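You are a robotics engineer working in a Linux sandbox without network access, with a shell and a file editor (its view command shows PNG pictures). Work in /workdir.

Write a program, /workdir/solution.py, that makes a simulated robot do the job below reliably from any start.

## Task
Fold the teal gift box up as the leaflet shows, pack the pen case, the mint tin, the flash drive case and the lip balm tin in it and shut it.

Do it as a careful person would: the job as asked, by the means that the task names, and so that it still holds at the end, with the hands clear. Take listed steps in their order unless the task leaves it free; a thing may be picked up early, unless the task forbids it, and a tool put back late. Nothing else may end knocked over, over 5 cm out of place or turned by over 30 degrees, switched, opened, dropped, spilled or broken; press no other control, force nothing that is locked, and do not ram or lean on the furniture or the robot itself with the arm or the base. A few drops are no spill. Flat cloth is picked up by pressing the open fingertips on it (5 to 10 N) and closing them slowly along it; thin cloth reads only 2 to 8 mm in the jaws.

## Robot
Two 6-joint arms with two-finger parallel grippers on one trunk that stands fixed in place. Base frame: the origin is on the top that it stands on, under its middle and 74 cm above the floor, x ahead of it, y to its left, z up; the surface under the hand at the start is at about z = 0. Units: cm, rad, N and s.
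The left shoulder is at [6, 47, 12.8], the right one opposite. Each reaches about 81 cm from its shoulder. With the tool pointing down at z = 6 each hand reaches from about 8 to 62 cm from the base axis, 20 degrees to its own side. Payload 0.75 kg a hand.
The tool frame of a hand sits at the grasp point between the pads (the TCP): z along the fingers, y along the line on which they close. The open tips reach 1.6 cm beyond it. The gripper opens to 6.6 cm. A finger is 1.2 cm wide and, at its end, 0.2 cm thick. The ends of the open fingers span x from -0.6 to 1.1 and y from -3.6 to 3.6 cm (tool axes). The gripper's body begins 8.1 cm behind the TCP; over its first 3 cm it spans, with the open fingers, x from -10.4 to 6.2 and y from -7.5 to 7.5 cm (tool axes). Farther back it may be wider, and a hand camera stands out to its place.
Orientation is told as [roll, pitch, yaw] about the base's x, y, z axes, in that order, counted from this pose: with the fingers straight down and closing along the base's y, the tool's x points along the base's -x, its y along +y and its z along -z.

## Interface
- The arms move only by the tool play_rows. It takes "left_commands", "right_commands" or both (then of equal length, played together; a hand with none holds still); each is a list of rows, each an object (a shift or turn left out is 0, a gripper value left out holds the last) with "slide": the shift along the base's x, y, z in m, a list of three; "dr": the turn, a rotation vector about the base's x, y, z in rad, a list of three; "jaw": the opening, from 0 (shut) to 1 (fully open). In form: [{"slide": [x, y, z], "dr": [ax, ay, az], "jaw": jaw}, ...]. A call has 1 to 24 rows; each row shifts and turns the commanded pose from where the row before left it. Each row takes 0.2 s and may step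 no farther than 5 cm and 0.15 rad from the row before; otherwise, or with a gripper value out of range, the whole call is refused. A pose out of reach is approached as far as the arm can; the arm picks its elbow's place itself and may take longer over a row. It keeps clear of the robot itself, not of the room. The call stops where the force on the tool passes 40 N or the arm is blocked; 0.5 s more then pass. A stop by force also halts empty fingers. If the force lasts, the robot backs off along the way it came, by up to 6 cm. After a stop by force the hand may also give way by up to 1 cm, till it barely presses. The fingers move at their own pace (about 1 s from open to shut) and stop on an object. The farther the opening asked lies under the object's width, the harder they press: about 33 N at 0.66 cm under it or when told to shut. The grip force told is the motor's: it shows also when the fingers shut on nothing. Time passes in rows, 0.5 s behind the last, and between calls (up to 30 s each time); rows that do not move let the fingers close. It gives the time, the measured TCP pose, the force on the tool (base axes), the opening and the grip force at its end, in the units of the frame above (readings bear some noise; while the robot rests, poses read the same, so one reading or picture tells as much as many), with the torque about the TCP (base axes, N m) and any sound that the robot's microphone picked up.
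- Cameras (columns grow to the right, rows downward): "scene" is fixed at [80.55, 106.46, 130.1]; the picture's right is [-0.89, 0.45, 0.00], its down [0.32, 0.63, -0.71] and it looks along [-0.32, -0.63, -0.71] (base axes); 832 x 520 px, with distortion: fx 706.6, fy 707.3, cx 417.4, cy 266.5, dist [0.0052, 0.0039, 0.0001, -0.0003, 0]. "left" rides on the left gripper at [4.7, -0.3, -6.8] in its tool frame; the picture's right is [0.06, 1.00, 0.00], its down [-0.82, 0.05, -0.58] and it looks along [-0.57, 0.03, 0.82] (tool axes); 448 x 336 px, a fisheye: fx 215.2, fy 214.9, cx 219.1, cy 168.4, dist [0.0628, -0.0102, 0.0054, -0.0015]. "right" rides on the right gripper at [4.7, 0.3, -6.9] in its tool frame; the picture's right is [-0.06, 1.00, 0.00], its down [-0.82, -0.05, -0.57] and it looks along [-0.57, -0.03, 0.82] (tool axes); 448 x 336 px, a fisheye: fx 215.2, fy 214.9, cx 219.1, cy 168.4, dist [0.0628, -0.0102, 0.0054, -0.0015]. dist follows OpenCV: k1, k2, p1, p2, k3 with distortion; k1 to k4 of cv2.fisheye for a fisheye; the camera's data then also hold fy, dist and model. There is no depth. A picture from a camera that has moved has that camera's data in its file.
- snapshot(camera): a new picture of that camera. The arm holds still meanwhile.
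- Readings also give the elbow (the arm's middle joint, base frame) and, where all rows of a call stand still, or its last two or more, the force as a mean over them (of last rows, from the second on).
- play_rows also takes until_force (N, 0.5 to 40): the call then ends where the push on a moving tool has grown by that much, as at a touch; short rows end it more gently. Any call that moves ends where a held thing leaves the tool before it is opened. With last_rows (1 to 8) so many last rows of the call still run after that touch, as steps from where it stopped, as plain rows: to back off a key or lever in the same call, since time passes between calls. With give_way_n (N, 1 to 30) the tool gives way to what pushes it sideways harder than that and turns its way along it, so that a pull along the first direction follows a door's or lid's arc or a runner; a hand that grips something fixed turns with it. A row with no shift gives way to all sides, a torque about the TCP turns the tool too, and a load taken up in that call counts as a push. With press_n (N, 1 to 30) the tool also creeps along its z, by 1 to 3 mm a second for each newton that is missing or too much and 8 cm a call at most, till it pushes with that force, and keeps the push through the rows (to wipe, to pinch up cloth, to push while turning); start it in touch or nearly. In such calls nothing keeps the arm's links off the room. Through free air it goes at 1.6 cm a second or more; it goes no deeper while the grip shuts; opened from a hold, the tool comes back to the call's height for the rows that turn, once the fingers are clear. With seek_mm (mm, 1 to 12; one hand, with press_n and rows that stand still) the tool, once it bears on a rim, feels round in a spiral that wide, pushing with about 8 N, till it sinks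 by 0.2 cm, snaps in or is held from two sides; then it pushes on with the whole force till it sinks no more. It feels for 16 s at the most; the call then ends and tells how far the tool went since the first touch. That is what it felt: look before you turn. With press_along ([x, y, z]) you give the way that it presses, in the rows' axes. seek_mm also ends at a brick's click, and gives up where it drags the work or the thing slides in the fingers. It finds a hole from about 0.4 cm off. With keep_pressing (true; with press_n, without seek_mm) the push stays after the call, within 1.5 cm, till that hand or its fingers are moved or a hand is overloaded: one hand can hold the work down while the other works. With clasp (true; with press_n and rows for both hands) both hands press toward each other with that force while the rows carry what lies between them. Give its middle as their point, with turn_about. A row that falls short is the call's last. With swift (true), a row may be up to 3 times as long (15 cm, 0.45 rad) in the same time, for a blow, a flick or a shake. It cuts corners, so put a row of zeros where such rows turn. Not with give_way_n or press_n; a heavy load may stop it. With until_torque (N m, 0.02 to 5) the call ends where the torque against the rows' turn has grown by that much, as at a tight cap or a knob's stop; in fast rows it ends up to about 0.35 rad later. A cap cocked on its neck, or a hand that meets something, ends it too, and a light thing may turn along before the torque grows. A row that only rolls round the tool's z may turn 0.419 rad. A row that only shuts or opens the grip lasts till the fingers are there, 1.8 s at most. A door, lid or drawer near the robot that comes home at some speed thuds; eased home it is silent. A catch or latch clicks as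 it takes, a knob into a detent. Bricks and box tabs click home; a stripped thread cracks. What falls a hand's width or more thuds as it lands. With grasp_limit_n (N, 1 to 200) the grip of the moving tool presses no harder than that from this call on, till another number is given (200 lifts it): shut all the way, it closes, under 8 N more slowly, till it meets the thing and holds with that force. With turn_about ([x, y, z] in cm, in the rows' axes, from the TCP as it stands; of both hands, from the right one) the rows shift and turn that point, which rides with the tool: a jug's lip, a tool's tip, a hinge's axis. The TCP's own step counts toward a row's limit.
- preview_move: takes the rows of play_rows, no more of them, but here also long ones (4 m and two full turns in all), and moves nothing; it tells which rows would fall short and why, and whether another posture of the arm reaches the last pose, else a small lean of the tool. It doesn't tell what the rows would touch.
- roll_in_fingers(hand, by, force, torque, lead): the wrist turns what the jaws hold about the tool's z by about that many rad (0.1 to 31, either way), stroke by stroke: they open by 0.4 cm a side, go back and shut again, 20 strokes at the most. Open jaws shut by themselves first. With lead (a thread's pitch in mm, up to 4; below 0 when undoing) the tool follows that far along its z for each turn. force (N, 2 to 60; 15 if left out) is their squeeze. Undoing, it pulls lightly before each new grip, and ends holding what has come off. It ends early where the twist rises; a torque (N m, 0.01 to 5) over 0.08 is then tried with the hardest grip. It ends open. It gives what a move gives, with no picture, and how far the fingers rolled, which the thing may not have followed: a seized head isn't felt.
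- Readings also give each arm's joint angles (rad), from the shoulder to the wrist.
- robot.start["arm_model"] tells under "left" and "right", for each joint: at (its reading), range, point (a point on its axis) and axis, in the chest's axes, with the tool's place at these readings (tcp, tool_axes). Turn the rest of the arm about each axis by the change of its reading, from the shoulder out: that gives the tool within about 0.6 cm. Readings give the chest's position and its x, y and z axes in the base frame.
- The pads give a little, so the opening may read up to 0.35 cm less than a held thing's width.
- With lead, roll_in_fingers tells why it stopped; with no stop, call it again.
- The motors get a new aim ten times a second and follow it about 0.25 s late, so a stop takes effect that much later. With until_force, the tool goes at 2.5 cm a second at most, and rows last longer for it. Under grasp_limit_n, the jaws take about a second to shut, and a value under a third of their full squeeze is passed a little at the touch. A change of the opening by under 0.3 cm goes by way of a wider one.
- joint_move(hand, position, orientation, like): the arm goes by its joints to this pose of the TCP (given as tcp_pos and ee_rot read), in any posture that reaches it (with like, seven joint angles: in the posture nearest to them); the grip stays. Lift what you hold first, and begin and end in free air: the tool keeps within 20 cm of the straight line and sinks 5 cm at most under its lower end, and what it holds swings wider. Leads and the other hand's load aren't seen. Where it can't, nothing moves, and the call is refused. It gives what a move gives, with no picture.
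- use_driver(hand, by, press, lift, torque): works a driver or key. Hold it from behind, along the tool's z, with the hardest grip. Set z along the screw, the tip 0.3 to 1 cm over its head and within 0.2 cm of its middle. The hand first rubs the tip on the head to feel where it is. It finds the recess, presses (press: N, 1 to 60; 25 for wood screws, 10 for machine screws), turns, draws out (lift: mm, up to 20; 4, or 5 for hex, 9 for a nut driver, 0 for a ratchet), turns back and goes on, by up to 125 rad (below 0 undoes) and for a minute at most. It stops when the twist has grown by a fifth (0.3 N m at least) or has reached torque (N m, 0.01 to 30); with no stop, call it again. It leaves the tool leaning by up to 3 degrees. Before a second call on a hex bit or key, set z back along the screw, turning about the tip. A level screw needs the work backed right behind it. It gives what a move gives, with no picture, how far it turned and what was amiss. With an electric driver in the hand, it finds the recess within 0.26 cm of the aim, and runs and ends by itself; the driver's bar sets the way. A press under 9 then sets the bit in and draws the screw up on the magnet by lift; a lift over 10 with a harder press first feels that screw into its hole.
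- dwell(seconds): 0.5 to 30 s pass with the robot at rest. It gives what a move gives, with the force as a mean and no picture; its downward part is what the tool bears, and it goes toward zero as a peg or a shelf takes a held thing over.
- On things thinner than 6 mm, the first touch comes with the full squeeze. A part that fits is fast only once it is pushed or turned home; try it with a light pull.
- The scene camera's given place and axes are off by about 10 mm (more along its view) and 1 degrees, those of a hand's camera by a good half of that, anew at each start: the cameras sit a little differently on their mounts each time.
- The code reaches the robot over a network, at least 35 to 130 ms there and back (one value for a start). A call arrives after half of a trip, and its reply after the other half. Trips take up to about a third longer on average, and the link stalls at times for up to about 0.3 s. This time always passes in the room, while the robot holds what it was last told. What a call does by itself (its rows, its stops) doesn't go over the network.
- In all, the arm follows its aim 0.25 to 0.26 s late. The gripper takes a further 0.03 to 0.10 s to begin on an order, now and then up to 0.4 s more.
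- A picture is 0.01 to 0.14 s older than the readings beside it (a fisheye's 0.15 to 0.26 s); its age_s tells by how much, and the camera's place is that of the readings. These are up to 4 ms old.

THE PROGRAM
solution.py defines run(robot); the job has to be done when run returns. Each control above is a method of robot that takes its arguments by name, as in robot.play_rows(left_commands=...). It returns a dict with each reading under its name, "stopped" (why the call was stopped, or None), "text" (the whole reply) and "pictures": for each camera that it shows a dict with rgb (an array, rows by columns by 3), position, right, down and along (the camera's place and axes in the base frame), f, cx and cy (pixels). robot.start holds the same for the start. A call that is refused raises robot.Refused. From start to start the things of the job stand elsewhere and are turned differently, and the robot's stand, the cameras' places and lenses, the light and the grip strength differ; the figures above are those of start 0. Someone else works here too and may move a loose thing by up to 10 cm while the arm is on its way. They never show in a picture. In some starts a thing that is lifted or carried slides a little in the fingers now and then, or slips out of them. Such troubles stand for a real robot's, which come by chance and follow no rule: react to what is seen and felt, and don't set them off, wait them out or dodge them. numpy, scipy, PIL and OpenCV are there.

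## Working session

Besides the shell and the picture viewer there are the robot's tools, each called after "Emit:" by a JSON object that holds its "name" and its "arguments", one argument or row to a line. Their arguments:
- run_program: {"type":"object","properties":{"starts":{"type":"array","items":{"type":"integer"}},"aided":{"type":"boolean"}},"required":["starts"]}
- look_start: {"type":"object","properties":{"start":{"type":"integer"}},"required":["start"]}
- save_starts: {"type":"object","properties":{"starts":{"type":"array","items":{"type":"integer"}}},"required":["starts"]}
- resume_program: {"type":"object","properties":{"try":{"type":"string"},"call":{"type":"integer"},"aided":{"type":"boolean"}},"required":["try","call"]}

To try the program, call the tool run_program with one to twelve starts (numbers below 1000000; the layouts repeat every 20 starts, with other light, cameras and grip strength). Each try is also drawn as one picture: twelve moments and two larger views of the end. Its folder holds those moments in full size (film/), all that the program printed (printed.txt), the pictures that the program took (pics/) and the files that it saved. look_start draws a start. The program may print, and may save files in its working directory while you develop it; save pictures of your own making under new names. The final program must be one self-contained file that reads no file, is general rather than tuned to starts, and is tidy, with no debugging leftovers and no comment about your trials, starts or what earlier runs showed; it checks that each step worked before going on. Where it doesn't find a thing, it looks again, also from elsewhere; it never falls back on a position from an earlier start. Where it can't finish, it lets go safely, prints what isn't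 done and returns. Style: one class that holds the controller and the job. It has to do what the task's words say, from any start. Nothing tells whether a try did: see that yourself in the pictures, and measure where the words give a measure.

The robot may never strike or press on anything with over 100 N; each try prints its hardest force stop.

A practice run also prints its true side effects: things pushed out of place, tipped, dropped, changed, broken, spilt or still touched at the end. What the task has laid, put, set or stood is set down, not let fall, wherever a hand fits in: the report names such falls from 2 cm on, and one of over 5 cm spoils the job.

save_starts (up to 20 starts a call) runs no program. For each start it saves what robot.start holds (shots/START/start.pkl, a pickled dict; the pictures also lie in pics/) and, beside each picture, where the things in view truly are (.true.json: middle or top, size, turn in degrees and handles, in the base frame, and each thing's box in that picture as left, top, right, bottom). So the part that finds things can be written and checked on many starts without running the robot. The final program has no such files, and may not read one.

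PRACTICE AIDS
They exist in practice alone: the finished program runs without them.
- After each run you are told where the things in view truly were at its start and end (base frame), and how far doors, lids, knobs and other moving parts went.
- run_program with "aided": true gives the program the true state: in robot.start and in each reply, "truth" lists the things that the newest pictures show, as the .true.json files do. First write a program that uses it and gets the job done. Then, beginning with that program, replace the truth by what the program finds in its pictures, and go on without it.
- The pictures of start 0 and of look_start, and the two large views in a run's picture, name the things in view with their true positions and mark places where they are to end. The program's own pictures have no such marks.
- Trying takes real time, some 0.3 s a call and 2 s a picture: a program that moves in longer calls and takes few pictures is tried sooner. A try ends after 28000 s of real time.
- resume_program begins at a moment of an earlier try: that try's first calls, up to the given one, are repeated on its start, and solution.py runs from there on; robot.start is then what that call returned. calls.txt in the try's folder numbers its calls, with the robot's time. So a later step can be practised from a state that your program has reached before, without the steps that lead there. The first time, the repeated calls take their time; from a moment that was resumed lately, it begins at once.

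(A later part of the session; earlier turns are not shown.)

View /workdir/runs/090_start37/film.png

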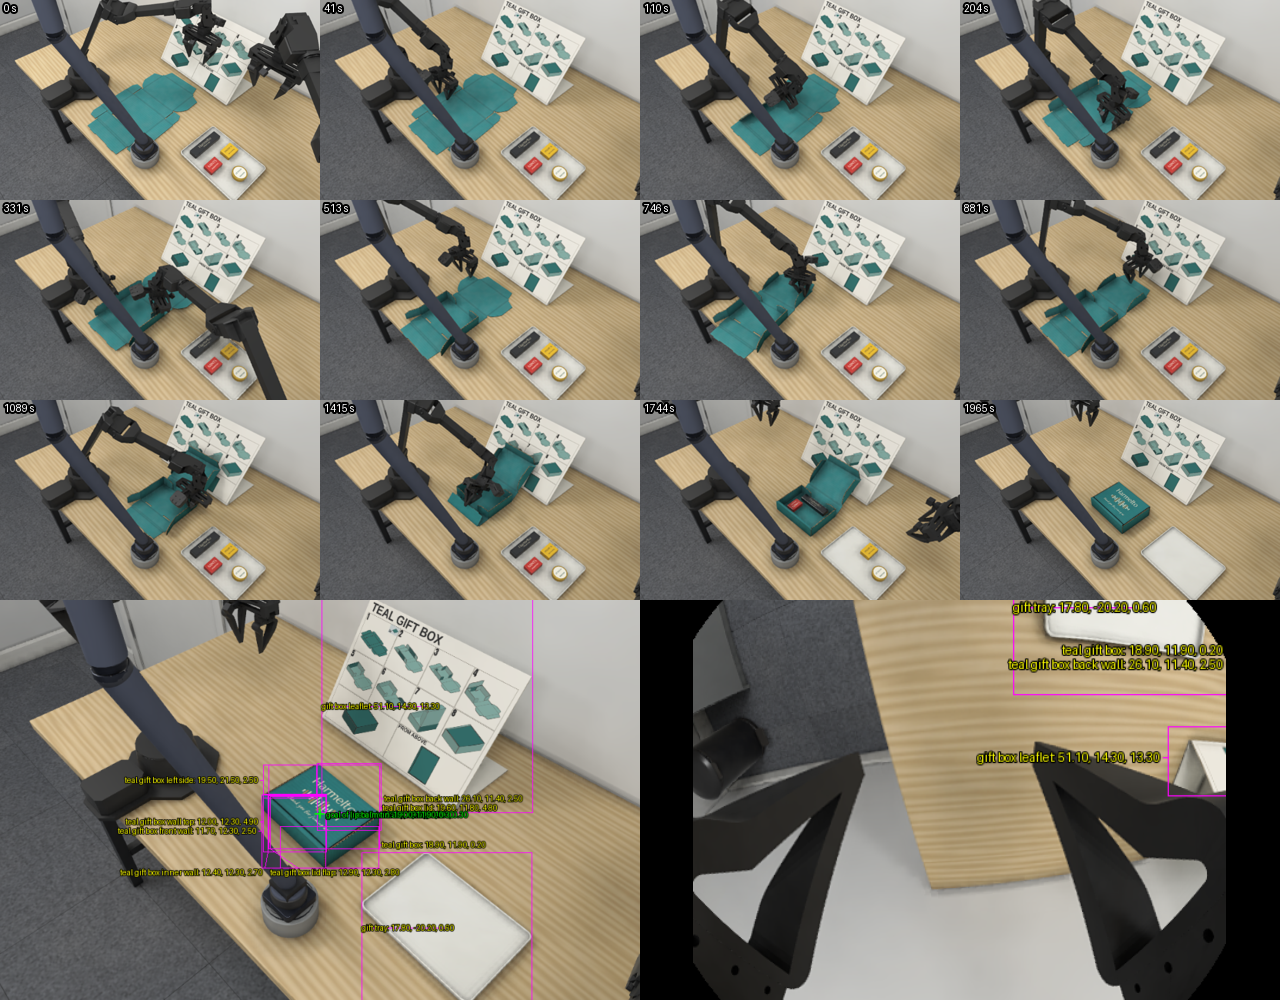

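Emit:
{"name": "run_program", "arguments": {
  "starts": [24,26,34,39,56,60]
}}

```text
start 24: the program ran to its end; ended at 1438 s after 838 calls; force stops 0; side effects: none; picture: runs/091_start24/film.png
truly, at the start (base frame, cm): teal gift box middle [20.0, -17.0, 0.2], turned 90.0 degrees; pen case middle [25.7, 21.4, 1.4], turned -115.0 degrees; teal gift box inside top [19.8, -17.0, 0.3], turned 90.0 degrees; mint tin middle [20.7, 28.5, 1.3], turned -115.0 degrees; flash drive case middle [17.1, 20.7, 1.4], turned -115.0 degrees; lip balm tin middle [11.9, 27.8, 1.4], turned -115.0 degrees; teal gift box right front ear middle [29.7, -5.0, 0.2], turned to -0.0 degrees (shut 90.0, open 0.0); teal gift box right side middle [20.0, -5.0, 0.2], turned to 0.0 degrees (shut 90.0, open 0.0); teal gift box front wall middle [29.5, -17.0, 0.2], turned to -0.0 degrees (shut 90.0, open 0.0); teal gift box wall top middle [32.2, -17.0, 0.2], turned to -0.0 degrees (shut 90.0, open 0.0); teal gift box inner wall middle [34.8, -17.0, 0.2], turned to 0.0 degrees (shut 90.0, open 0.0); teal gift box right back ear middle [10.5, -5.0, 0.2], turned to 0.0 degrees (shut 90.0, open 0.0); teal gift box back wall middle [10.4, -17.0, 0.2], turned to -0.0 degrees (shut 90.0, open 0.0); teal gift box left front ear middle [29.7, -29.0, 0.2], turned to -0.0 degrees (shut 90.0, open 0.0); teal gift box right lid wing middle [1.2, -6.0, 0.2], turned to 0.0 degrees (shut 90.0, open 0.0); gift tray middle [18.4, 24.8, 0.6], turned -115.0 degrees
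truly, at the end (base frame, cm): teal gift box inside top [29.8, -14.5, 0.3], turned 88.0 degrees; teal gift box left side middle [29.6, -24.1, 2.5], turned to 91.3 degrees (shut 90.0, open 0.0); teal gift box left lid wing middle [29.2, -23.6, 2.7], turned to 95.1 degrees (shut 90.0, open 0.0); gift tray middle [18.4, 24.7, 0.6], turned -115.0 degrees; teal gift box lid middle [29.2, -14.5, 4.5], turned to 95.3 degrees (shut 90.0, open 0.0); teal gift box wall top middle [36.8, -14.8, 4.9], turned to 76.7 degrees (shut 90.0, open 0.0); teal gift box inner wall middle [36.4, -14.8, 2.7], turned to 102.2 degrees (shut 90.0, open 0.0); teal gift box lid flap middle [36.0, -14.7, 2.3], turned to 84.4 degrees (shut 90.0, open 0.0); teal gift box front wall middle [37.1, -14.8, 2.5], turned to 89.6 degrees (shut 90.0, open 0.0); teal gift box back wall middle [22.7, -14.3, 2.5], turned to 87.5 degrees (shut 90.0, open 0.0); teal gift box right lid wing middle [29.7, -5.4, 2.7], turned to 91.7 degrees (shut 90.0, open 0.0); teal gift box right side middle [30.2, -4.9, 2.5], turned to 89.7 degrees (shut 90.0, open 0.0)
truly, parts that move: teal gift box right front ear turns from 90 (shut) to 0 (open) degrees: -0 at the start, -37.1 to 153.5 on the way, 89.6 at the end; teal gift box right side turns from 90 (shut) to 0 (open) degrees: 0 at the start, 0 to 150.9 on the way, 89.7 at the end; teal gift box front wall turns from 90 (shut) to 0 (open) degrees: -0 at the start, -0.3 to 90.7 on the way, 89.6 at the end; teal gift box wall top turns from 90 (shut) to 0 (open) degrees: -0 at the start, -0.3 to 79.4 on the way, 76.7 at the end; teal gift box inner wall turns from 90 (shut) to 0 (open) degrees: 0 at the start, 0 to 140.4 on the way, 102.2 at the end; teal gift box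 right back ear turns from 90 (shut) to 0 (open) degrees: 0 at the start, -37.6 to 153.6 on the way, 89.7 at the end; teal gift box back wall turns from 90 (shut) to 0 (open) degrees: -0 at the start, -0.8 to 90.5 on the way, 87.5 at the end; teal gift box left front ear turns from 90 (shut) to 0 (open) degrees: -0 at the start, -52.1 to 156 on the way, 89.6 at the end
The box is folded, packed and shut.

start 26: the program ran to its end; ended at 1446 s after 837 calls; force stops 0; side effects: none; picture: runs/091_start26/film.png
truly, at the start (base frame, cm): teal gift box middle [20.0, -17.0, 0.2], turned 90.0 degrees; pen case middle [23.3, 23.2, 1.4], turned -73.0 degrees; teal gift box inside top [19.8, -17.0, 0.3], turned 90.0 degrees; mint tin middle [14.9, 25.2, 1.3], turned -73.0 degrees; flash drive case middle [17.4, 16.9, 1.4], turned -73.0 degrees; lip balm tin middle [8.8, 18.8, 1.4], turned -73.0 degrees; teal gift box right front ear middle [29.7, -5.0, 0.2], turned to -0.0 degrees (shut 90.0, open 0.0); teal gift box inner wall middle [34.8, -17.0, 0.2], turned to 0.0 degrees (shut 90.0, open 0.0); teal gift box wall top middle [32.2, -17.0, 0.2], turned to -0.0 degrees (shut 90.0, open 0.0); teal gift box front wall middle [29.5, -17.0, 0.2], turned to -0.0 degrees (shut 90.0, open 0.0); teal gift box right side middle [20.0, -5.0, 0.2], turned to 0.0 degrees (shut 90.0, open 0.0); teal gift box left front ear middle [29.7, -29.0, 0.2], turned to -0.0 degrees (shut 90.0, open 0.0); teal gift box right back ear middle [10.5, -5.0, 0.2], turned to 0.0 degrees (shut 90.0, open 0.0); teal gift box back wall middle [10.4, -17.0, 0.2], turned to -0.0 degrees (shut 90.0, open 0.0); teal gift box left side middle [20.0, -29.0, 0.2], turned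 to 0.0 degrees (shut 90.0, open 0.0); gift tray middle [15.7, 20.9, 0.6], turned -73.0 degrees
truly, at the end (base frame, cm): teal gift box inside top [29.5, -14.8, 0.3], turned 88.0 degrees; teal gift box left side middle [29.2, -24.4, 2.5], turned to 91.4 degrees (shut 90.0, open 0.0); teal gift box left lid wing middle [28.8, -23.8, 2.7], turned to 97.1 degrees (shut 90.0, open 0.0); teal gift box lid middle [28.9, -14.8, 4.5], turned to 95.3 degrees (shut 90.0, open 0.0); teal gift box wall top middle [36.5, -15.1, 4.9], turned to 76.8 degrees (shut 90.0, open 0.0); gift tray middle [15.7, 20.9, 0.6], turned -73.0 degrees; teal gift box inner wall middle [36.1, -15.1, 2.7], turned to 102.2 degrees (shut 90.0, open 0.0); teal gift box lid flap middle [35.6, -15.1, 2.3], turned to 84.4 degrees (shut 90.0, open 0.0); teal gift box front wall middle [36.8, -15.1, 2.5], turned to 89.6 degrees (shut 90.0, open 0.0); teal gift box back wall middle [22.4, -14.5, 2.5], turned to 87.5 degrees (shut 90.0, open 0.0); teal gift box right lid wing middle [29.5, -5.8, 2.7], turned to 95.4 degrees (shut 90.0, open 0.0); teal gift box right side middle [30.0, -5.2, 2.5], turned to 89.8 degrees (shut 90.0, open 0.0)
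truly, parts that move: teal gift box right front ear turns from 90 (shut) to 0 (open) degrees: -0 at the start, -31.6 to 155.5 on the way, 89.6 at the end; teal gift box inner wall turns from 90 (shut) to 0 (open) degrees: 0 at the start, 0 to 137.8 on the way, 102.2 at the end; teal gift box wall top turns from 90 (shut) to 0 (open) degrees: -0 at the start, -0.1 to 79.4 on the way, 76.8 at the end; teal gift box front wall turns from 90 (shut) to 0 (open) degrees: -0 at the start, -0.4 to 90.6 on the way, 89.6 at the end; teal gift box right side turns from 90 (shut) to 0 (open) degrees: 0 at the start, 0 to 149.5 on the way, 89.8 at the end; teal gift box left front ear turns from 90 (shut) to 0 (open) degrees: -0 at the start, -47.3 to 155.6 on the way, 89.6 at the end; teal gift box right back ear turns from 90 (shut) to 0 (open) degrees: 0 at the start, -32.1 to 154.8 on the way, 89.7 at the end; teal gift box back wall turns from 90 (shut) to 0 (open) degrees: -0 at the start, -0.6 to 90.5 on the way, 87.5 at the end
The box is folded, packed and shut.

start 34: the program ran to its end; ended at 1504 s after 835 calls; force stops 0; side effects: none; picture: runs/091_start34/film.png
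truly, at the start (base frame, cm): teal gift box middle [25.0, -12.0, 0.2], turned 90.0 degrees; pen case middle [26.1, 21.7, 1.4], turned -94.0 degrees; teal gift box inside top [24.8, -12.0, 0.3], turned 90.0 degrees; mint tin middle [18.9, 26.6, 1.3], turned -94.0 degrees; flash drive case middle [18.3, 18.0, 1.4], turned -94.0 degrees; lip balm tin middle [10.9, 22.8, 1.4], turned -94.0 degrees; teal gift box right front ear middle [34.7, 0.0, 0.2], turned to -0.0 degrees (shut 90.0, open 0.0); teal gift box front wall middle [34.5, -12.0, 0.2], turned to -0.0 degrees (shut 90.0, open 0.0); teal gift box wall top middle [37.2, -12.0, 0.2], turned to -0.0 degrees (shut 90.0, open 0.0); teal gift box inner wall middle [39.8, -12.0, 0.2], turned to 0.0 degrees (shut 90.0, open 0.0); teal gift box right side middle [25.0, 0.0, 0.2], turned to 0.0 degrees (shut 90.0, open 0.0); teal gift box left front ear middle [34.7, -24.0, 0.2], turned to -0.0 degrees (shut 90.0, open 0.0); gift tray middle [18.1, 22.3, 0.6], turned -94.0 degrees; teal gift box right back ear middle [15.5, 0.0, 0.2], turned to 0.0 degrees (shut 90.0, open 0.0); teal gift box back wall middle [15.4, -12.0, 0.2], turned to -0.0 degrees (shut 90.0, open 0.0); teal gift box left side middle [25.0, -24.0, 0.2], turned to 0.0 degrees (shut 90.0, open 0.0)
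truly, at the end (base frame, cm): teal gift box inside top [30.0, -14.6, 0.3], turned 88.0 degrees; teal gift box left side middle [29.9, -24.2, 2.5], turned to 90.5 degrees (shut 90.0, open 0.0); teal gift box left lid wing middle [29.4, -23.6, 2.7], turned to 96.0 degrees (shut 90.0, open 0.0); gift tray middle [18.1, 22.3, 0.6], turned -94.0 degrees; teal gift box lid middle [29.5, -14.6, 4.5], turned to 95.3 degrees (shut 90.0, open 0.0); teal gift box wall top middle [37.0, -14.8, 4.9], turned to 77.1 degrees (shut 90.0, open 0.0); teal gift box inner wall middle [36.7, -14.8, 2.7], turned to 101.8 degrees (shut 90.0, open 0.0); teal gift box lid flap middle [36.2, -14.8, 2.3], turned to 84.4 degrees (shut 90.0, open 0.0); teal gift box front wall middle [37.4, -14.8, 2.5], turned to 89.6 degrees (shut 90.0, open 0.0); teal gift box back wall middle [22.9, -14.3, 2.5], turned to 87.5 degrees (shut 90.0, open 0.0); teal gift box right lid wing middle [30.0, -5.5, 2.7], turned to 95.5 degrees (shut 90.0, open 0.0); teal gift box right side middle [30.5, -4.9, 2.5], turned to 89.7 degrees (shut 90.0, open 0.0)
truly, parts that move: teal gift box right front ear turns from 90 (shut) to 0 (open) degrees: -0 at the start, -33.5 to 155 on the way, 89.6 at the end; teal gift box front wall turns from 90 (shut) to 0 (open) degrees: -0 at the start, -0.3 to 90.7 on the way, 89.6 at the end; teal gift box wall top turns from 90 (shut) to 0 (open) degrees: -0 at the start, -0.6 to 79.7 on the way, 77.1 at the end; teal gift box inner wall turns from 90 (shut) to 0 (open) degrees: 0 at the start, 0 to 138.7 on the way, 101.8 at the end; teal gift box right side turns from 90 (shut) to 0 (open) degrees: 0 at the start, 0 to 149.9 on the way, 89.7 at the end; teal gift box left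 front ear turns from 90 (shut) to 0 (open) degrees: -0 at the start, -42.1 to 155.7 on the way, 89.6 at the end; teal gift box right back ear turns from 90 (shut) to 0 (open) degrees: 0 at the start, -34.1 to 155.8 on the way, 89.4 at the end; teal gift box back wall turns from 90 (shut) to 0 (open) degrees: -0 at the start, -1.4 to 90.5 on the way, 87.5 at the end
The box is folded, packed and shut.

start 39: the program ran to its end; ended at 1469 s after 838 calls; force stops 0; side effects: none; picture: runs/091_start39/film.png
truly, at the start (base frame, cm): teal gift box middle [20.0, -17.0, 0.2], turned 90.0 degrees; pen case middle [15.3, 15.2, 1.4], turned 136.0 degrees; teal gift box inside top [19.8, -17.0, 0.3], turned 90.0 degrees; mint tin middle [23.6, 17.5, 1.3], turned 136.0 degrees; flash drive case middle [17.4, 23.5, 1.4], turned 136.0 degrees; lip balm tin middle [25.9, 26.1, 1.4], turned 136.0 degrees; teal gift box right front ear middle [29.7, -5.0, 0.2], turned to -0.0 degrees (shut 90.0, open 0.0); teal gift box inner wall middle [34.8, -17.0, 0.2], turned to 0.0 degrees (shut 90.0, open 0.0); teal gift box wall top middle [32.2, -17.0, 0.2], turned to -0.0 degrees (shut 90.0, open 0.0); teal gift box front wall middle [29.5, -17.0, 0.2], turned to -0.0 degrees (shut 90.0, open 0.0); teal gift box right side middle [20.0, -5.0, 0.2], turned to 0.0 degrees (shut 90.0, open 0.0); teal gift box left front ear middle [29.7, -29.0, 0.2], turned to -0.0 degrees (shut 90.0, open 0.0); gift tray middle [20.9, 20.9, 0.6], turned 136.0 degrees; teal gift box right back ear middle [10.5, -5.0, 0.2], turned to 0.0 degrees (shut 90.0, open 0.0); teal gift box left side middle [20.0, -29.0, 0.2], turned to 0.0 degrees (shut 90.0, open 0.0); teal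 gift box back wall middle [10.4, -17.0, 0.2], turned to -0.0 degrees (shut 90.0, open 0.0)
truly, at the end (base frame, cm): teal gift box inside top [30.0, -15.6, 0.3], turned 85.0 degrees; teal gift box left side middle [29.4, -25.2, 2.5], turned to 91.2 degrees (shut 90.0, open 0.0); teal gift box left lid wing middle [28.9, -24.6, 2.7], turned to 95.3 degrees (shut 90.0, open 0.0); teal gift box lid middle [29.4, -15.6, 4.5], turned to 95.3 degrees (shut 90.0, open 0.0); teal gift box wall top middle [37.0, -16.2, 4.9], turned to 76.8 degrees (shut 90.0, open 0.0); gift tray middle [20.9, 20.9, 0.6], turned 136.0 degrees; teal gift box inner wall middle [36.6, -16.2, 2.7], turned to 102.1 degrees (shut 90.0, open 0.0); teal gift box lid flap middle [36.1, -16.1, 2.3], turned to 84.4 degrees (shut 90.0, open 0.0); teal gift box front wall middle [37.3, -16.2, 2.5], turned to 89.6 degrees (shut 90.0, open 0.0); teal gift box back wall middle [22.9, -15.1, 2.5], turned to 87.5 degrees (shut 90.0, open 0.0); teal gift box right lid wing middle [30.4, -6.6, 2.7], turned to 94.8 degrees (shut 90.0, open 0.0); teal gift box right side middle [30.9, -6.0, 2.5], turned to 89.7 degrees (shut 90.0, open 0.0)
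truly, parts that move: teal gift box right front ear turns from 90 (shut) to 0 (open) degrees: -0 at the start, -35.2 to 154.9 on the way, 89.6 at the end; teal gift box inner wall turns from 90 (shut) to 0 (open) degrees: 0 at the start, 0 to 138.2 on the way, 102.1 at the end; teal gift box wall top turns from 90 (shut) to 0 (open) degrees: -0 at the start, -0.6 to 79.5 on the way, 76.8 at the end; teal gift box front wall turns from 90 (shut) to 0 (open) degrees: -0 at the start, -0.3 to 90.7 on the way, 89.6 at the end; teal gift box right side turns from 90 (shut) to 0 (open) degrees: 0 at the start, 0 to 150.3 on the way, 89.7 at the end; teal gift box left front ear turns from 90 (shut) to 0 (open) degrees: -0 at the start, -53.6 to 153.5 on the way, 89.6 at the end; teal gift box right back ear turns from 90 (shut) to 0 (open) degrees: 0 at the start, -35.7 to 155.1 on the way, 89.7 at the end; teal gift box left side turns from 90 (shut) to 0 (open) degrees: 0 at the start, 0 to 155.3 on the way, 91.2 at the end
The box is folded, packed and shut.

start 56: the program ran to its end; ended at 1590 s after 912 calls; force stops 0; side effects: none; picture: runs/091_start56/film.png
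truly, at the start (base frame, cm): teal gift box middle [25.0, -17.0, 0.2], turned 90.0 degrees; pen case middle [22.0, 34.1, 1.4], turned -19.0 degrees; teal gift box inside top [24.8, -17.0, 0.3], turned 90.0 degrees; mint tin middle [15.5, 28.3, 1.3], turned -19.0 degrees; flash drive case middle [23.7, 25.6, 1.4], turned -19.0 degrees; lip balm tin middle [17.2, 19.7, 1.4], turned -19.0 degrees; teal gift box right side middle [25.0, -5.0, 0.2], turned to 0.0 degrees (shut 90.0, open 0.0); teal gift box right front ear middle [34.7, -5.0, 0.2], turned to -0.0 degrees (shut 90.0, open 0.0); teal gift box right back ear middle [15.5, -5.0, 0.2], turned to 0.0 degrees (shut 90.0, open 0.0); teal gift box front wall middle [34.5, -17.0, 0.2], turned to -0.0 degrees (shut 90.0, open 0.0); teal gift box wall top middle [37.2, -17.0, 0.2], turned to -0.0 degrees (shut 90.0, open 0.0); gift tray middle [19.5, 26.5, 0.6], turned -19.0 degrees; teal gift box inner wall middle [39.8, -17.0, 0.2], turned to 0.0 degrees (shut 90.0, open 0.0); teal gift box back wall middle [15.4, -17.0, 0.2], turned to -0.0 degrees (shut 90.0, open 0.0); teal gift box right lid wing middle [6.2, -6.0, 0.2], turned to 0.0 degrees (shut 90.0, open 0.0); teal gift box lid middle [6.4, -17.0, 0.2], turned to 0.0 degrees (shut 90.0, open 0.0)
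truly, at the end (base frame, cm): teal gift box inside top [29.8, -15.0, 0.3], turned 86.0 degrees; teal gift box left side middle [29.4, -24.6, 2.5], turned to 91.3 degrees (shut 90.0, open 0.0); teal gift box left lid wing middle [28.9, -24.0, 2.7], turned to 96.1 degrees (shut 90.0, open 0.0); gift tray middle [19.5, 26.5, 0.6], turned -19.0 degrees; teal gift box lid middle [29.3, -15.0, 4.5], turned to 95.3 degrees (shut 90.0, open 0.0); teal gift box wall top middle [36.9, -15.5, 4.9], turned to 80.4 degrees (shut 90.0, open 0.0); teal gift box inner wall middle [36.5, -15.4, 2.7], turned to 98.6 degrees (shut 90.0, open 0.0); teal gift box lid flap middle [36.0, -15.4, 2.3], turned to 84.4 degrees (shut 90.0, open 0.0); teal gift box front wall middle [37.2, -15.5, 2.5], turned to 89.5 degrees (shut 90.0, open 0.0); teal gift box back wall middle [22.8, -14.5, 2.5], turned to 87.6 degrees (shut 90.0, open 0.0); teal gift box right lid wing middle [30.1, -6.2, 2.8], turned to 101.8 degrees (shut 90.0, open 0.0); teal gift box right side middle [30.6, -5.4, 2.5], turned to 89.7 degrees (shut 90.0, open 0.0)
truly, parts that move: teal gift box right side turns from 90 (shut) to 0 (open) degrees: 0 at the start, 0 to 150.5 on the way, 89.7 at the end; teal gift box right front ear turns from 90 (shut) to 0 (open) degrees: -0 at the start, -35.8 to 156.6 on the way, 89.6 at the end; teal gift box right back ear turns from 90 (shut) to 0 (open) degrees: 0 at the start, -36.3 to 154.8 on the way, 89.4 at the end; teal gift box front wall turns from 90 (shut) to 0 (open) degrees: -0 at the start, -0.2 to 90.7 on the way, 89.5 at the end; teal gift box wall top turns from 90 (shut) to 0 (open) degrees: -0 at the start, -0.9 to 82.7 on the way, 80.4 at the end; teal gift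 box inner wall turns from 90 (shut) to 0 (open) degrees: 0 at the start, 0 to 138.8 on the way, 98.6 at the end; teal gift box back wall turns from 90 (shut) to 0 (open) degrees: -0 at the start, -0.6 to 90.5 on the way, 87.6 at the end; teal gift box right lid wing turns from 90 (shut) to 0 (open) degrees: 0 at the start, 0 to 172 on the way, 101.8 at the end
The box is folded, packed and shut.

start 60: the program ran to its end; ended at 1526 s after 848 calls; force stops 0; side effects: none; picture: runs/091_start60/film.png
truly, at the start (base frame, cm): teal gift box middle [30.0, -12.0, 0.2], turned 90.0 degrees; pen case middle [23.4, 33.9, 1.4], turned -22.0 degrees; teal gift box inside top [29.8, -12.0, 0.3], turned 90.0 degrees; mint tin middle [16.7, 28.5, 1.3], turned -22.0 degrees; flash drive case middle [24.7, 25.4, 1.4], turned -22.0 degrees; lip balm tin middle [17.9, 19.8, 1.4], turned -22.0 degrees; teal gift box right side middle [30.0, 0.0, 0.2], turned to 0.0 degrees (shut 90.0, open 0.0); teal gift box right back ear middle [20.5, 0.0, 0.2], turned to 0.0 degrees (shut 90.0, open 0.0); teal gift box right front ear middle [39.7, 0.0, 0.2], turned to -0.0 degrees (shut 90.0, open 0.0); teal gift box back wall middle [20.4, -12.0, 0.2], turned to -0.0 degrees (shut 90.0, open 0.0); teal gift box front wall middle [39.5, -12.0, 0.2], turned to -0.0 degrees (shut 90.0, open 0.0); teal gift box wall top middle [42.2, -12.0, 0.2], turned to -0.0 degrees (shut 90.0, open 0.0); teal gift box right lid wing middle [11.2, -1.0, 0.2], turned to 0.0 degrees (shut 90.0, open 0.0); teal gift box inner wall middle [44.8, -12.0, 0.2], turned to 0.0 degrees (shut 90.0, open 0.0); teal gift box lid middle [11.4, -12.0, 0.2], turned to 0.0 degrees (shut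 90.0, open 0.0); teal gift box left side middle [30.0, -24.0, 0.2], turned to 0.0 degrees (shut 90.0, open 0.0)
truly, at the end (base frame, cm): teal gift box inside top [30.9, -14.3, 0.3], turned 87.0 degrees; teal gift box left side middle [30.5, -23.9, 2.5], turned to 90.9 degrees (shut 90.0, open 0.0); teal gift box left lid wing middle [30.1, -23.3, 2.7], turned to 96.5 degrees (shut 90.0, open 0.0); gift tray middle [20.5, 26.5, 0.6], turned -22.0 degrees; teal gift box lid middle [30.4, -14.3, 4.5], turned to 95.3 degrees (shut 90.0, open 0.0); teal gift box wall top middle [37.9, -14.7, 4.9], turned to 76.8 degrees (shut 90.0, open 0.0); teal gift box inner wall middle [37.5, -14.7, 2.7], turned to 102.1 degrees (shut 90.0, open 0.0); teal gift box lid flap middle [37.1, -14.7, 2.3], turned to 84.4 degrees (shut 90.0, open 0.0); teal gift box front wall middle [38.3, -14.7, 2.5], turned to 89.6 degrees (shut 90.0, open 0.0); teal gift box back wall middle [23.8, -13.9, 2.5], turned to 87.5 degrees (shut 90.0, open 0.0); teal gift box right lid wing middle [31.1, -5.3, 2.7], turned to 96.8 degrees (shut 90.0, open 0.0); teal gift box right side middle [31.7, -4.7, 2.5], turned to 89.8 degrees (shut 90.0, open 0.0)
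truly, parts that move: teal gift box right side turns from 90 (shut) to 0 (open) degrees: 0 at the start, 0 to 148.9 on the way, 89.8 at the end; teal gift box right back ear turns from 90 (shut) to 0 (open) degrees: 0 at the start, -29.9 to 158.3 on the way, 89.4 at the end; teal gift box right front ear turns from 90 (shut) to 0 (open) degrees: -0 at the start, -29.4 to 156.7 on the way, 89.6 at the end; teal gift box back wall turns from 90 (shut) to 0 (open) degrees: -0 at the start, -0.6 to 90.5 on the way, 87.5 at the end; teal gift box front wall turns from 90 (shut) to 0 (open) degrees: -0 at the start, -0.2 to 90.7 on the way, 89.6 at the end; teal gift box wall top turns from 90 (shut) to 0 (open) degrees: -0 at the start, -0.2 to 79.6 on the way, 76.8 at the end; teal gift box right lid wing turns from 90 (shut) to 0 (open) degrees: 0 at the start, 0 to 164.2 on the way, 96.8 at the end; teal gift box inner wall turns from 90 (shut) to 0 (open) degrees: 0 at the start, 0 to 139.8 on the way, 102.1 at the end
The box is folded, packed and shut.
```

```bash
cd /workdir; ls runs/091_start24/pics | tail -12; ls runs/091_start24/film; cat > v/chk.py <<'E'
import sys,glob,cv2,numpy as np
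tiles=[]
for r in sys.argv[1:]:
    d=glob.glob(f'/workdir/runs/{r}')[0]; far='right' if int(d.split('start')[1])%20==17 else 'left'
    P=sorted(glob.glob(d+f'/pics/*_{far}.png'),key=lambda f:int(f.split('/')[-1].split('_')[0]))
    film=cv2.imread(d+'/film.png')[600:,:640]
    a=[cv2.resize(cv2.imread(P[k]),(320,240)) for k in (-5,-3)]+[cv2.resize(film,(384,240))]
    t=np.hstack(a); cv2.putText(t,d.split('start')[1],(4,22),0,.8,(0,0,255),2); tiles.append(t)
tiles+=[0*tiles[0]]*(len(tiles)%2)
cv2.imwrite('/workdir/v/m.png',np.vstack([np.hstack(tiles[i:i+2]) for i in range(0,len(tiles),2)]))
E
python3 v/chk.py 090_start37 090_start21 091_start24 091_start26 091_start34 091_start39 091_start56 091_start60
```

```text
845_left.json
845_left.png
860_left.json
860_left.png
884_scene.json
884_scene.png
887_right.json
887_right.png
889_left.json
889_left.png
891_left.json
891_left.png
00_0s.png
01_29s.png
02_93s.png
03_158s.png
04_246s.png
05_339s.png
06_524s.png
07_735s.png
08_904s.png
09_1060s.png
10_1304s.png
11_1438s.png
```

View /workdir/v/m.png

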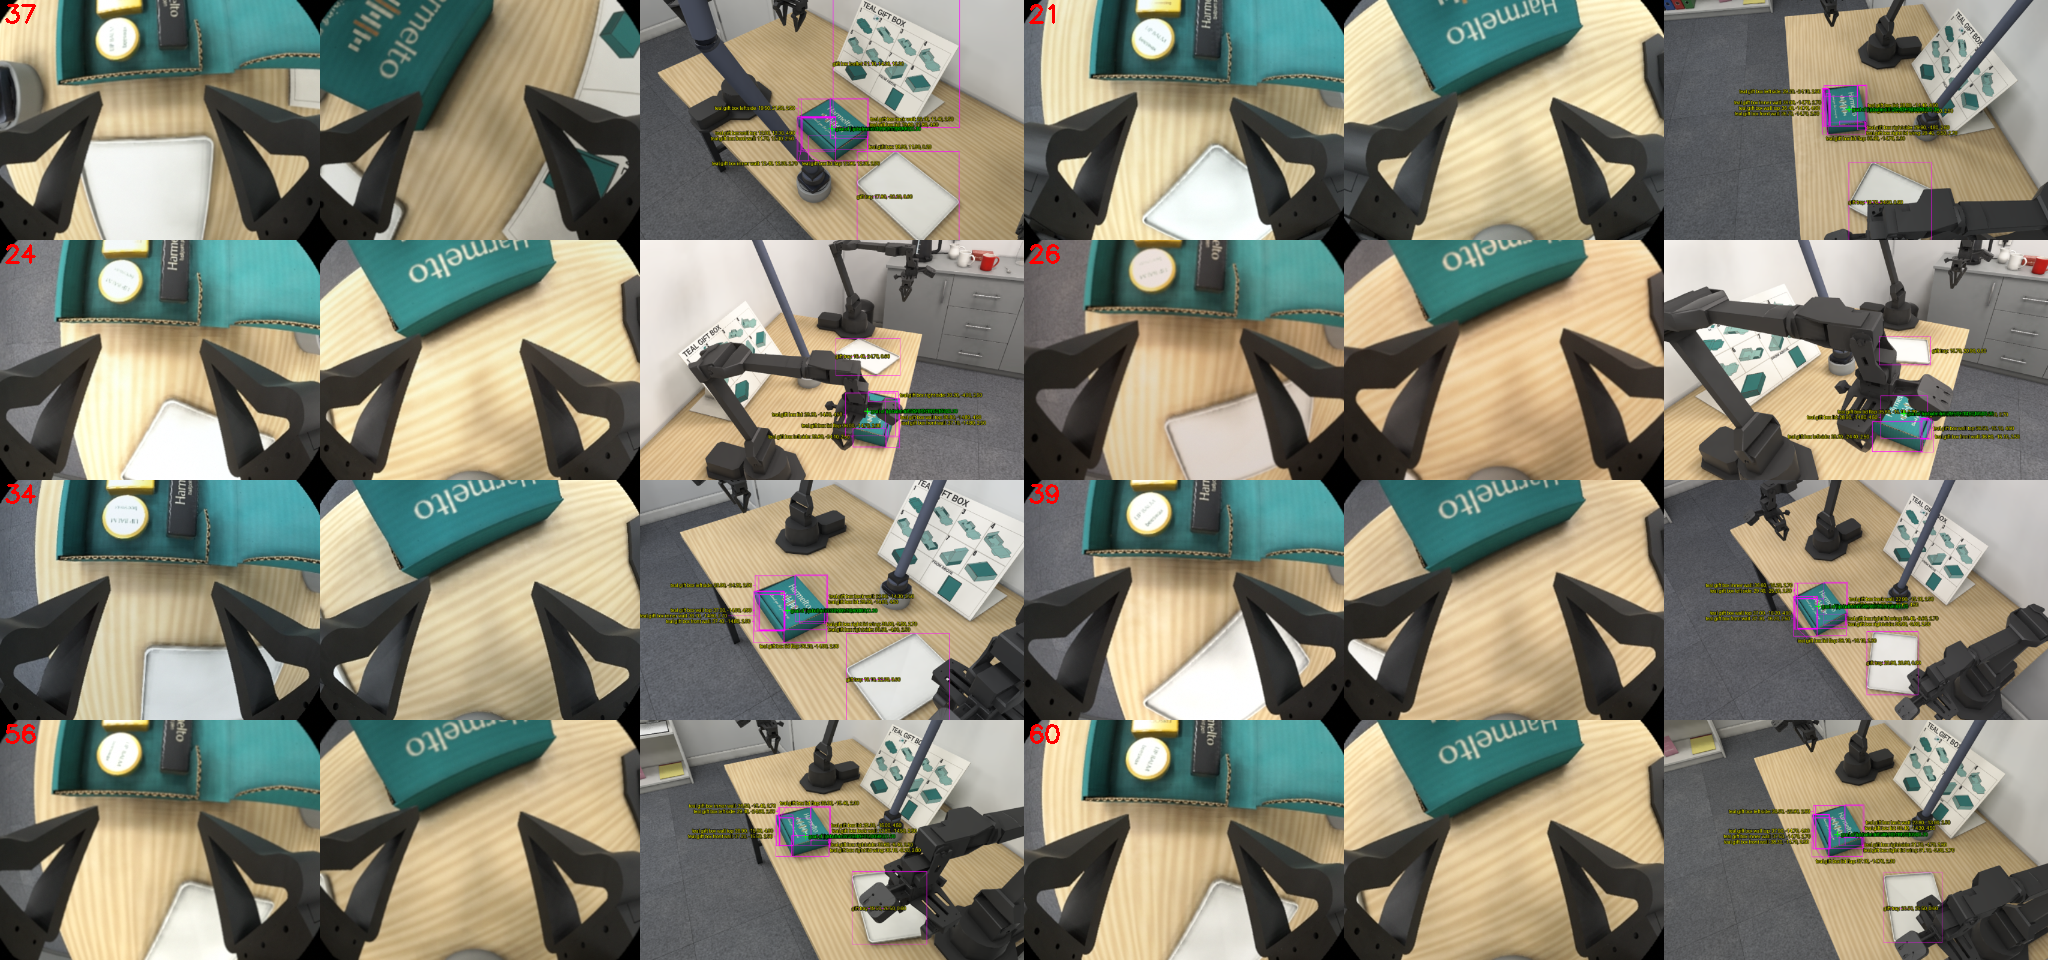

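```bash
cd /workdir; cat > v/chk2.py <<'E'
import sys,glob,cv2,numpy as np
tiles=[]
for r in sys.argv[1:]:
    d=glob.glob(f'/workdir/runs/{r}')[0]; far='right' if int(d.split('start')[1])%20==17 else 'left'
    P=sorted(glob.glob(d+f'/pics/*_{far}.png'),key=lambda f:int(f.split('/')[-1].split('_')[0]))
    t=np.hstack([cv2.resize(cv2.imread(P[k]),(336,252)) for k in (-7,-6)]); cv2.putText(t,d.split('start')[1],(4,22),0,.8,(0,0,255),2); tiles.append(t)
tiles+=[0*tiles[0]]*(len(tiles)%2)
cv2.imwrite('/workdir/v/m.png',np.vstack([np.hstack(tiles[i:i+2]) for i in range(0,len(tiles),2)]))
E
python3 v/chk2.py 090_start37 090_start21 091_start24 091_start26 091_start34 091_start39 091_start56 091_start60; grep -n "#" solution.py | cut -c1-150; grep -nE "open\(|pickle|truth|print\(|sleep|import " solution.py; grep -hiE "left the tool|thud|stopped" runs/09[01]*/calls.txt | cut -c1-200 | head; head -5 runs/091_start56/calls.txt
```

```text
19:DOWN = np.diag([-1.0, 1.0, -1.0])  # tool axes at zero roll, pitch and yaw
21:# Arm: the joints that move, and how they yield to gravity, friction and load.
23:STIFFNESS = np.array([150, 300, 300, 40, 70, 20.0])  # N m / rad
25:LOAD_FRICTION = np.radians([0, 0.078, 0, 0, 0, 0])  # per N m of gravity
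26:SAG = np.radians([0, 0.165, 0.085, 0.7, 0.2, 0])  # per N m of gravity
27:# Unknown errors of an arm: joint offsets, base shift, base tilt, tool tilt, flex.
30:JAW = 6.6  # the widest opening
31:TIP = np.array([0.35, 0.0, 1.6])  # between the fingertips, tool axes
32:# Points on the gripper's body: its bar and the housings of its two cameras.
37:# The blank. Panel: parent, point on its hinge, hinge axis, outline when flat.
69:# Angles of the back wall, the lid and its flap at which the lid comes to rest; the last is shut.
74:# The gifts: size along the jaws' line, across it and up; colour; place in the box.
87:# ---------------------------------------------------------------- geometry
226:# ---------------------------------------------------------------- pictures
493:        # One filter holds the box's place and heading, then the errors of both arms.
498:        self.near, self.far = "right", "left"  # the hands on the box's -v and +v sides
506:    # ------------------------------------------------------------ arms
791:    # ------------------------------------------------------------ looking
883:    # ------------------------------------------------------------ card
965:            # The panel lifts the hand as the jaws straighten it; the hand follows it over the hinge.
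1123:    # ------------------------------------------------------------ folding
1247:                self.hold_side(near, "side+", -1)  # the near wall is too close to the arm's foot
1381:        def bent(back):  # next to the leaflet the flap is held upright
1488:    # ------------------------------------------------------------ packing
1540:        if floor > 1.1:  # a finger is on the tray's rim
1600:    # ------------------------------------------------------------ the job
1616:        if self.lid_ahead():  # the front comes clear of the robot's pole only once the lid is off the table
6:import re
7:from contextlib import suppress
8:from functools import partial
9:from itertools import dropwhile, product
10:from types import SimpleNamespace
12:import cv2
13:import numpy as np
14:from scipy.optimize import least_squares
15:from scipy.spatial.distance import cdist
16:from scipy.spatial.transform import Rotation
1658:                print(f"Trying to {what}: {trouble}.")
1668:        print("Not done: " + "; ".join(left) + "." if left else "The box is folded, packed and shut.")
1 0.8 s play_rows
2 1.9 s joint_move
3 2.7 s play_rows
4 4.9 s joint_move
5 5.0 s snapshot
```

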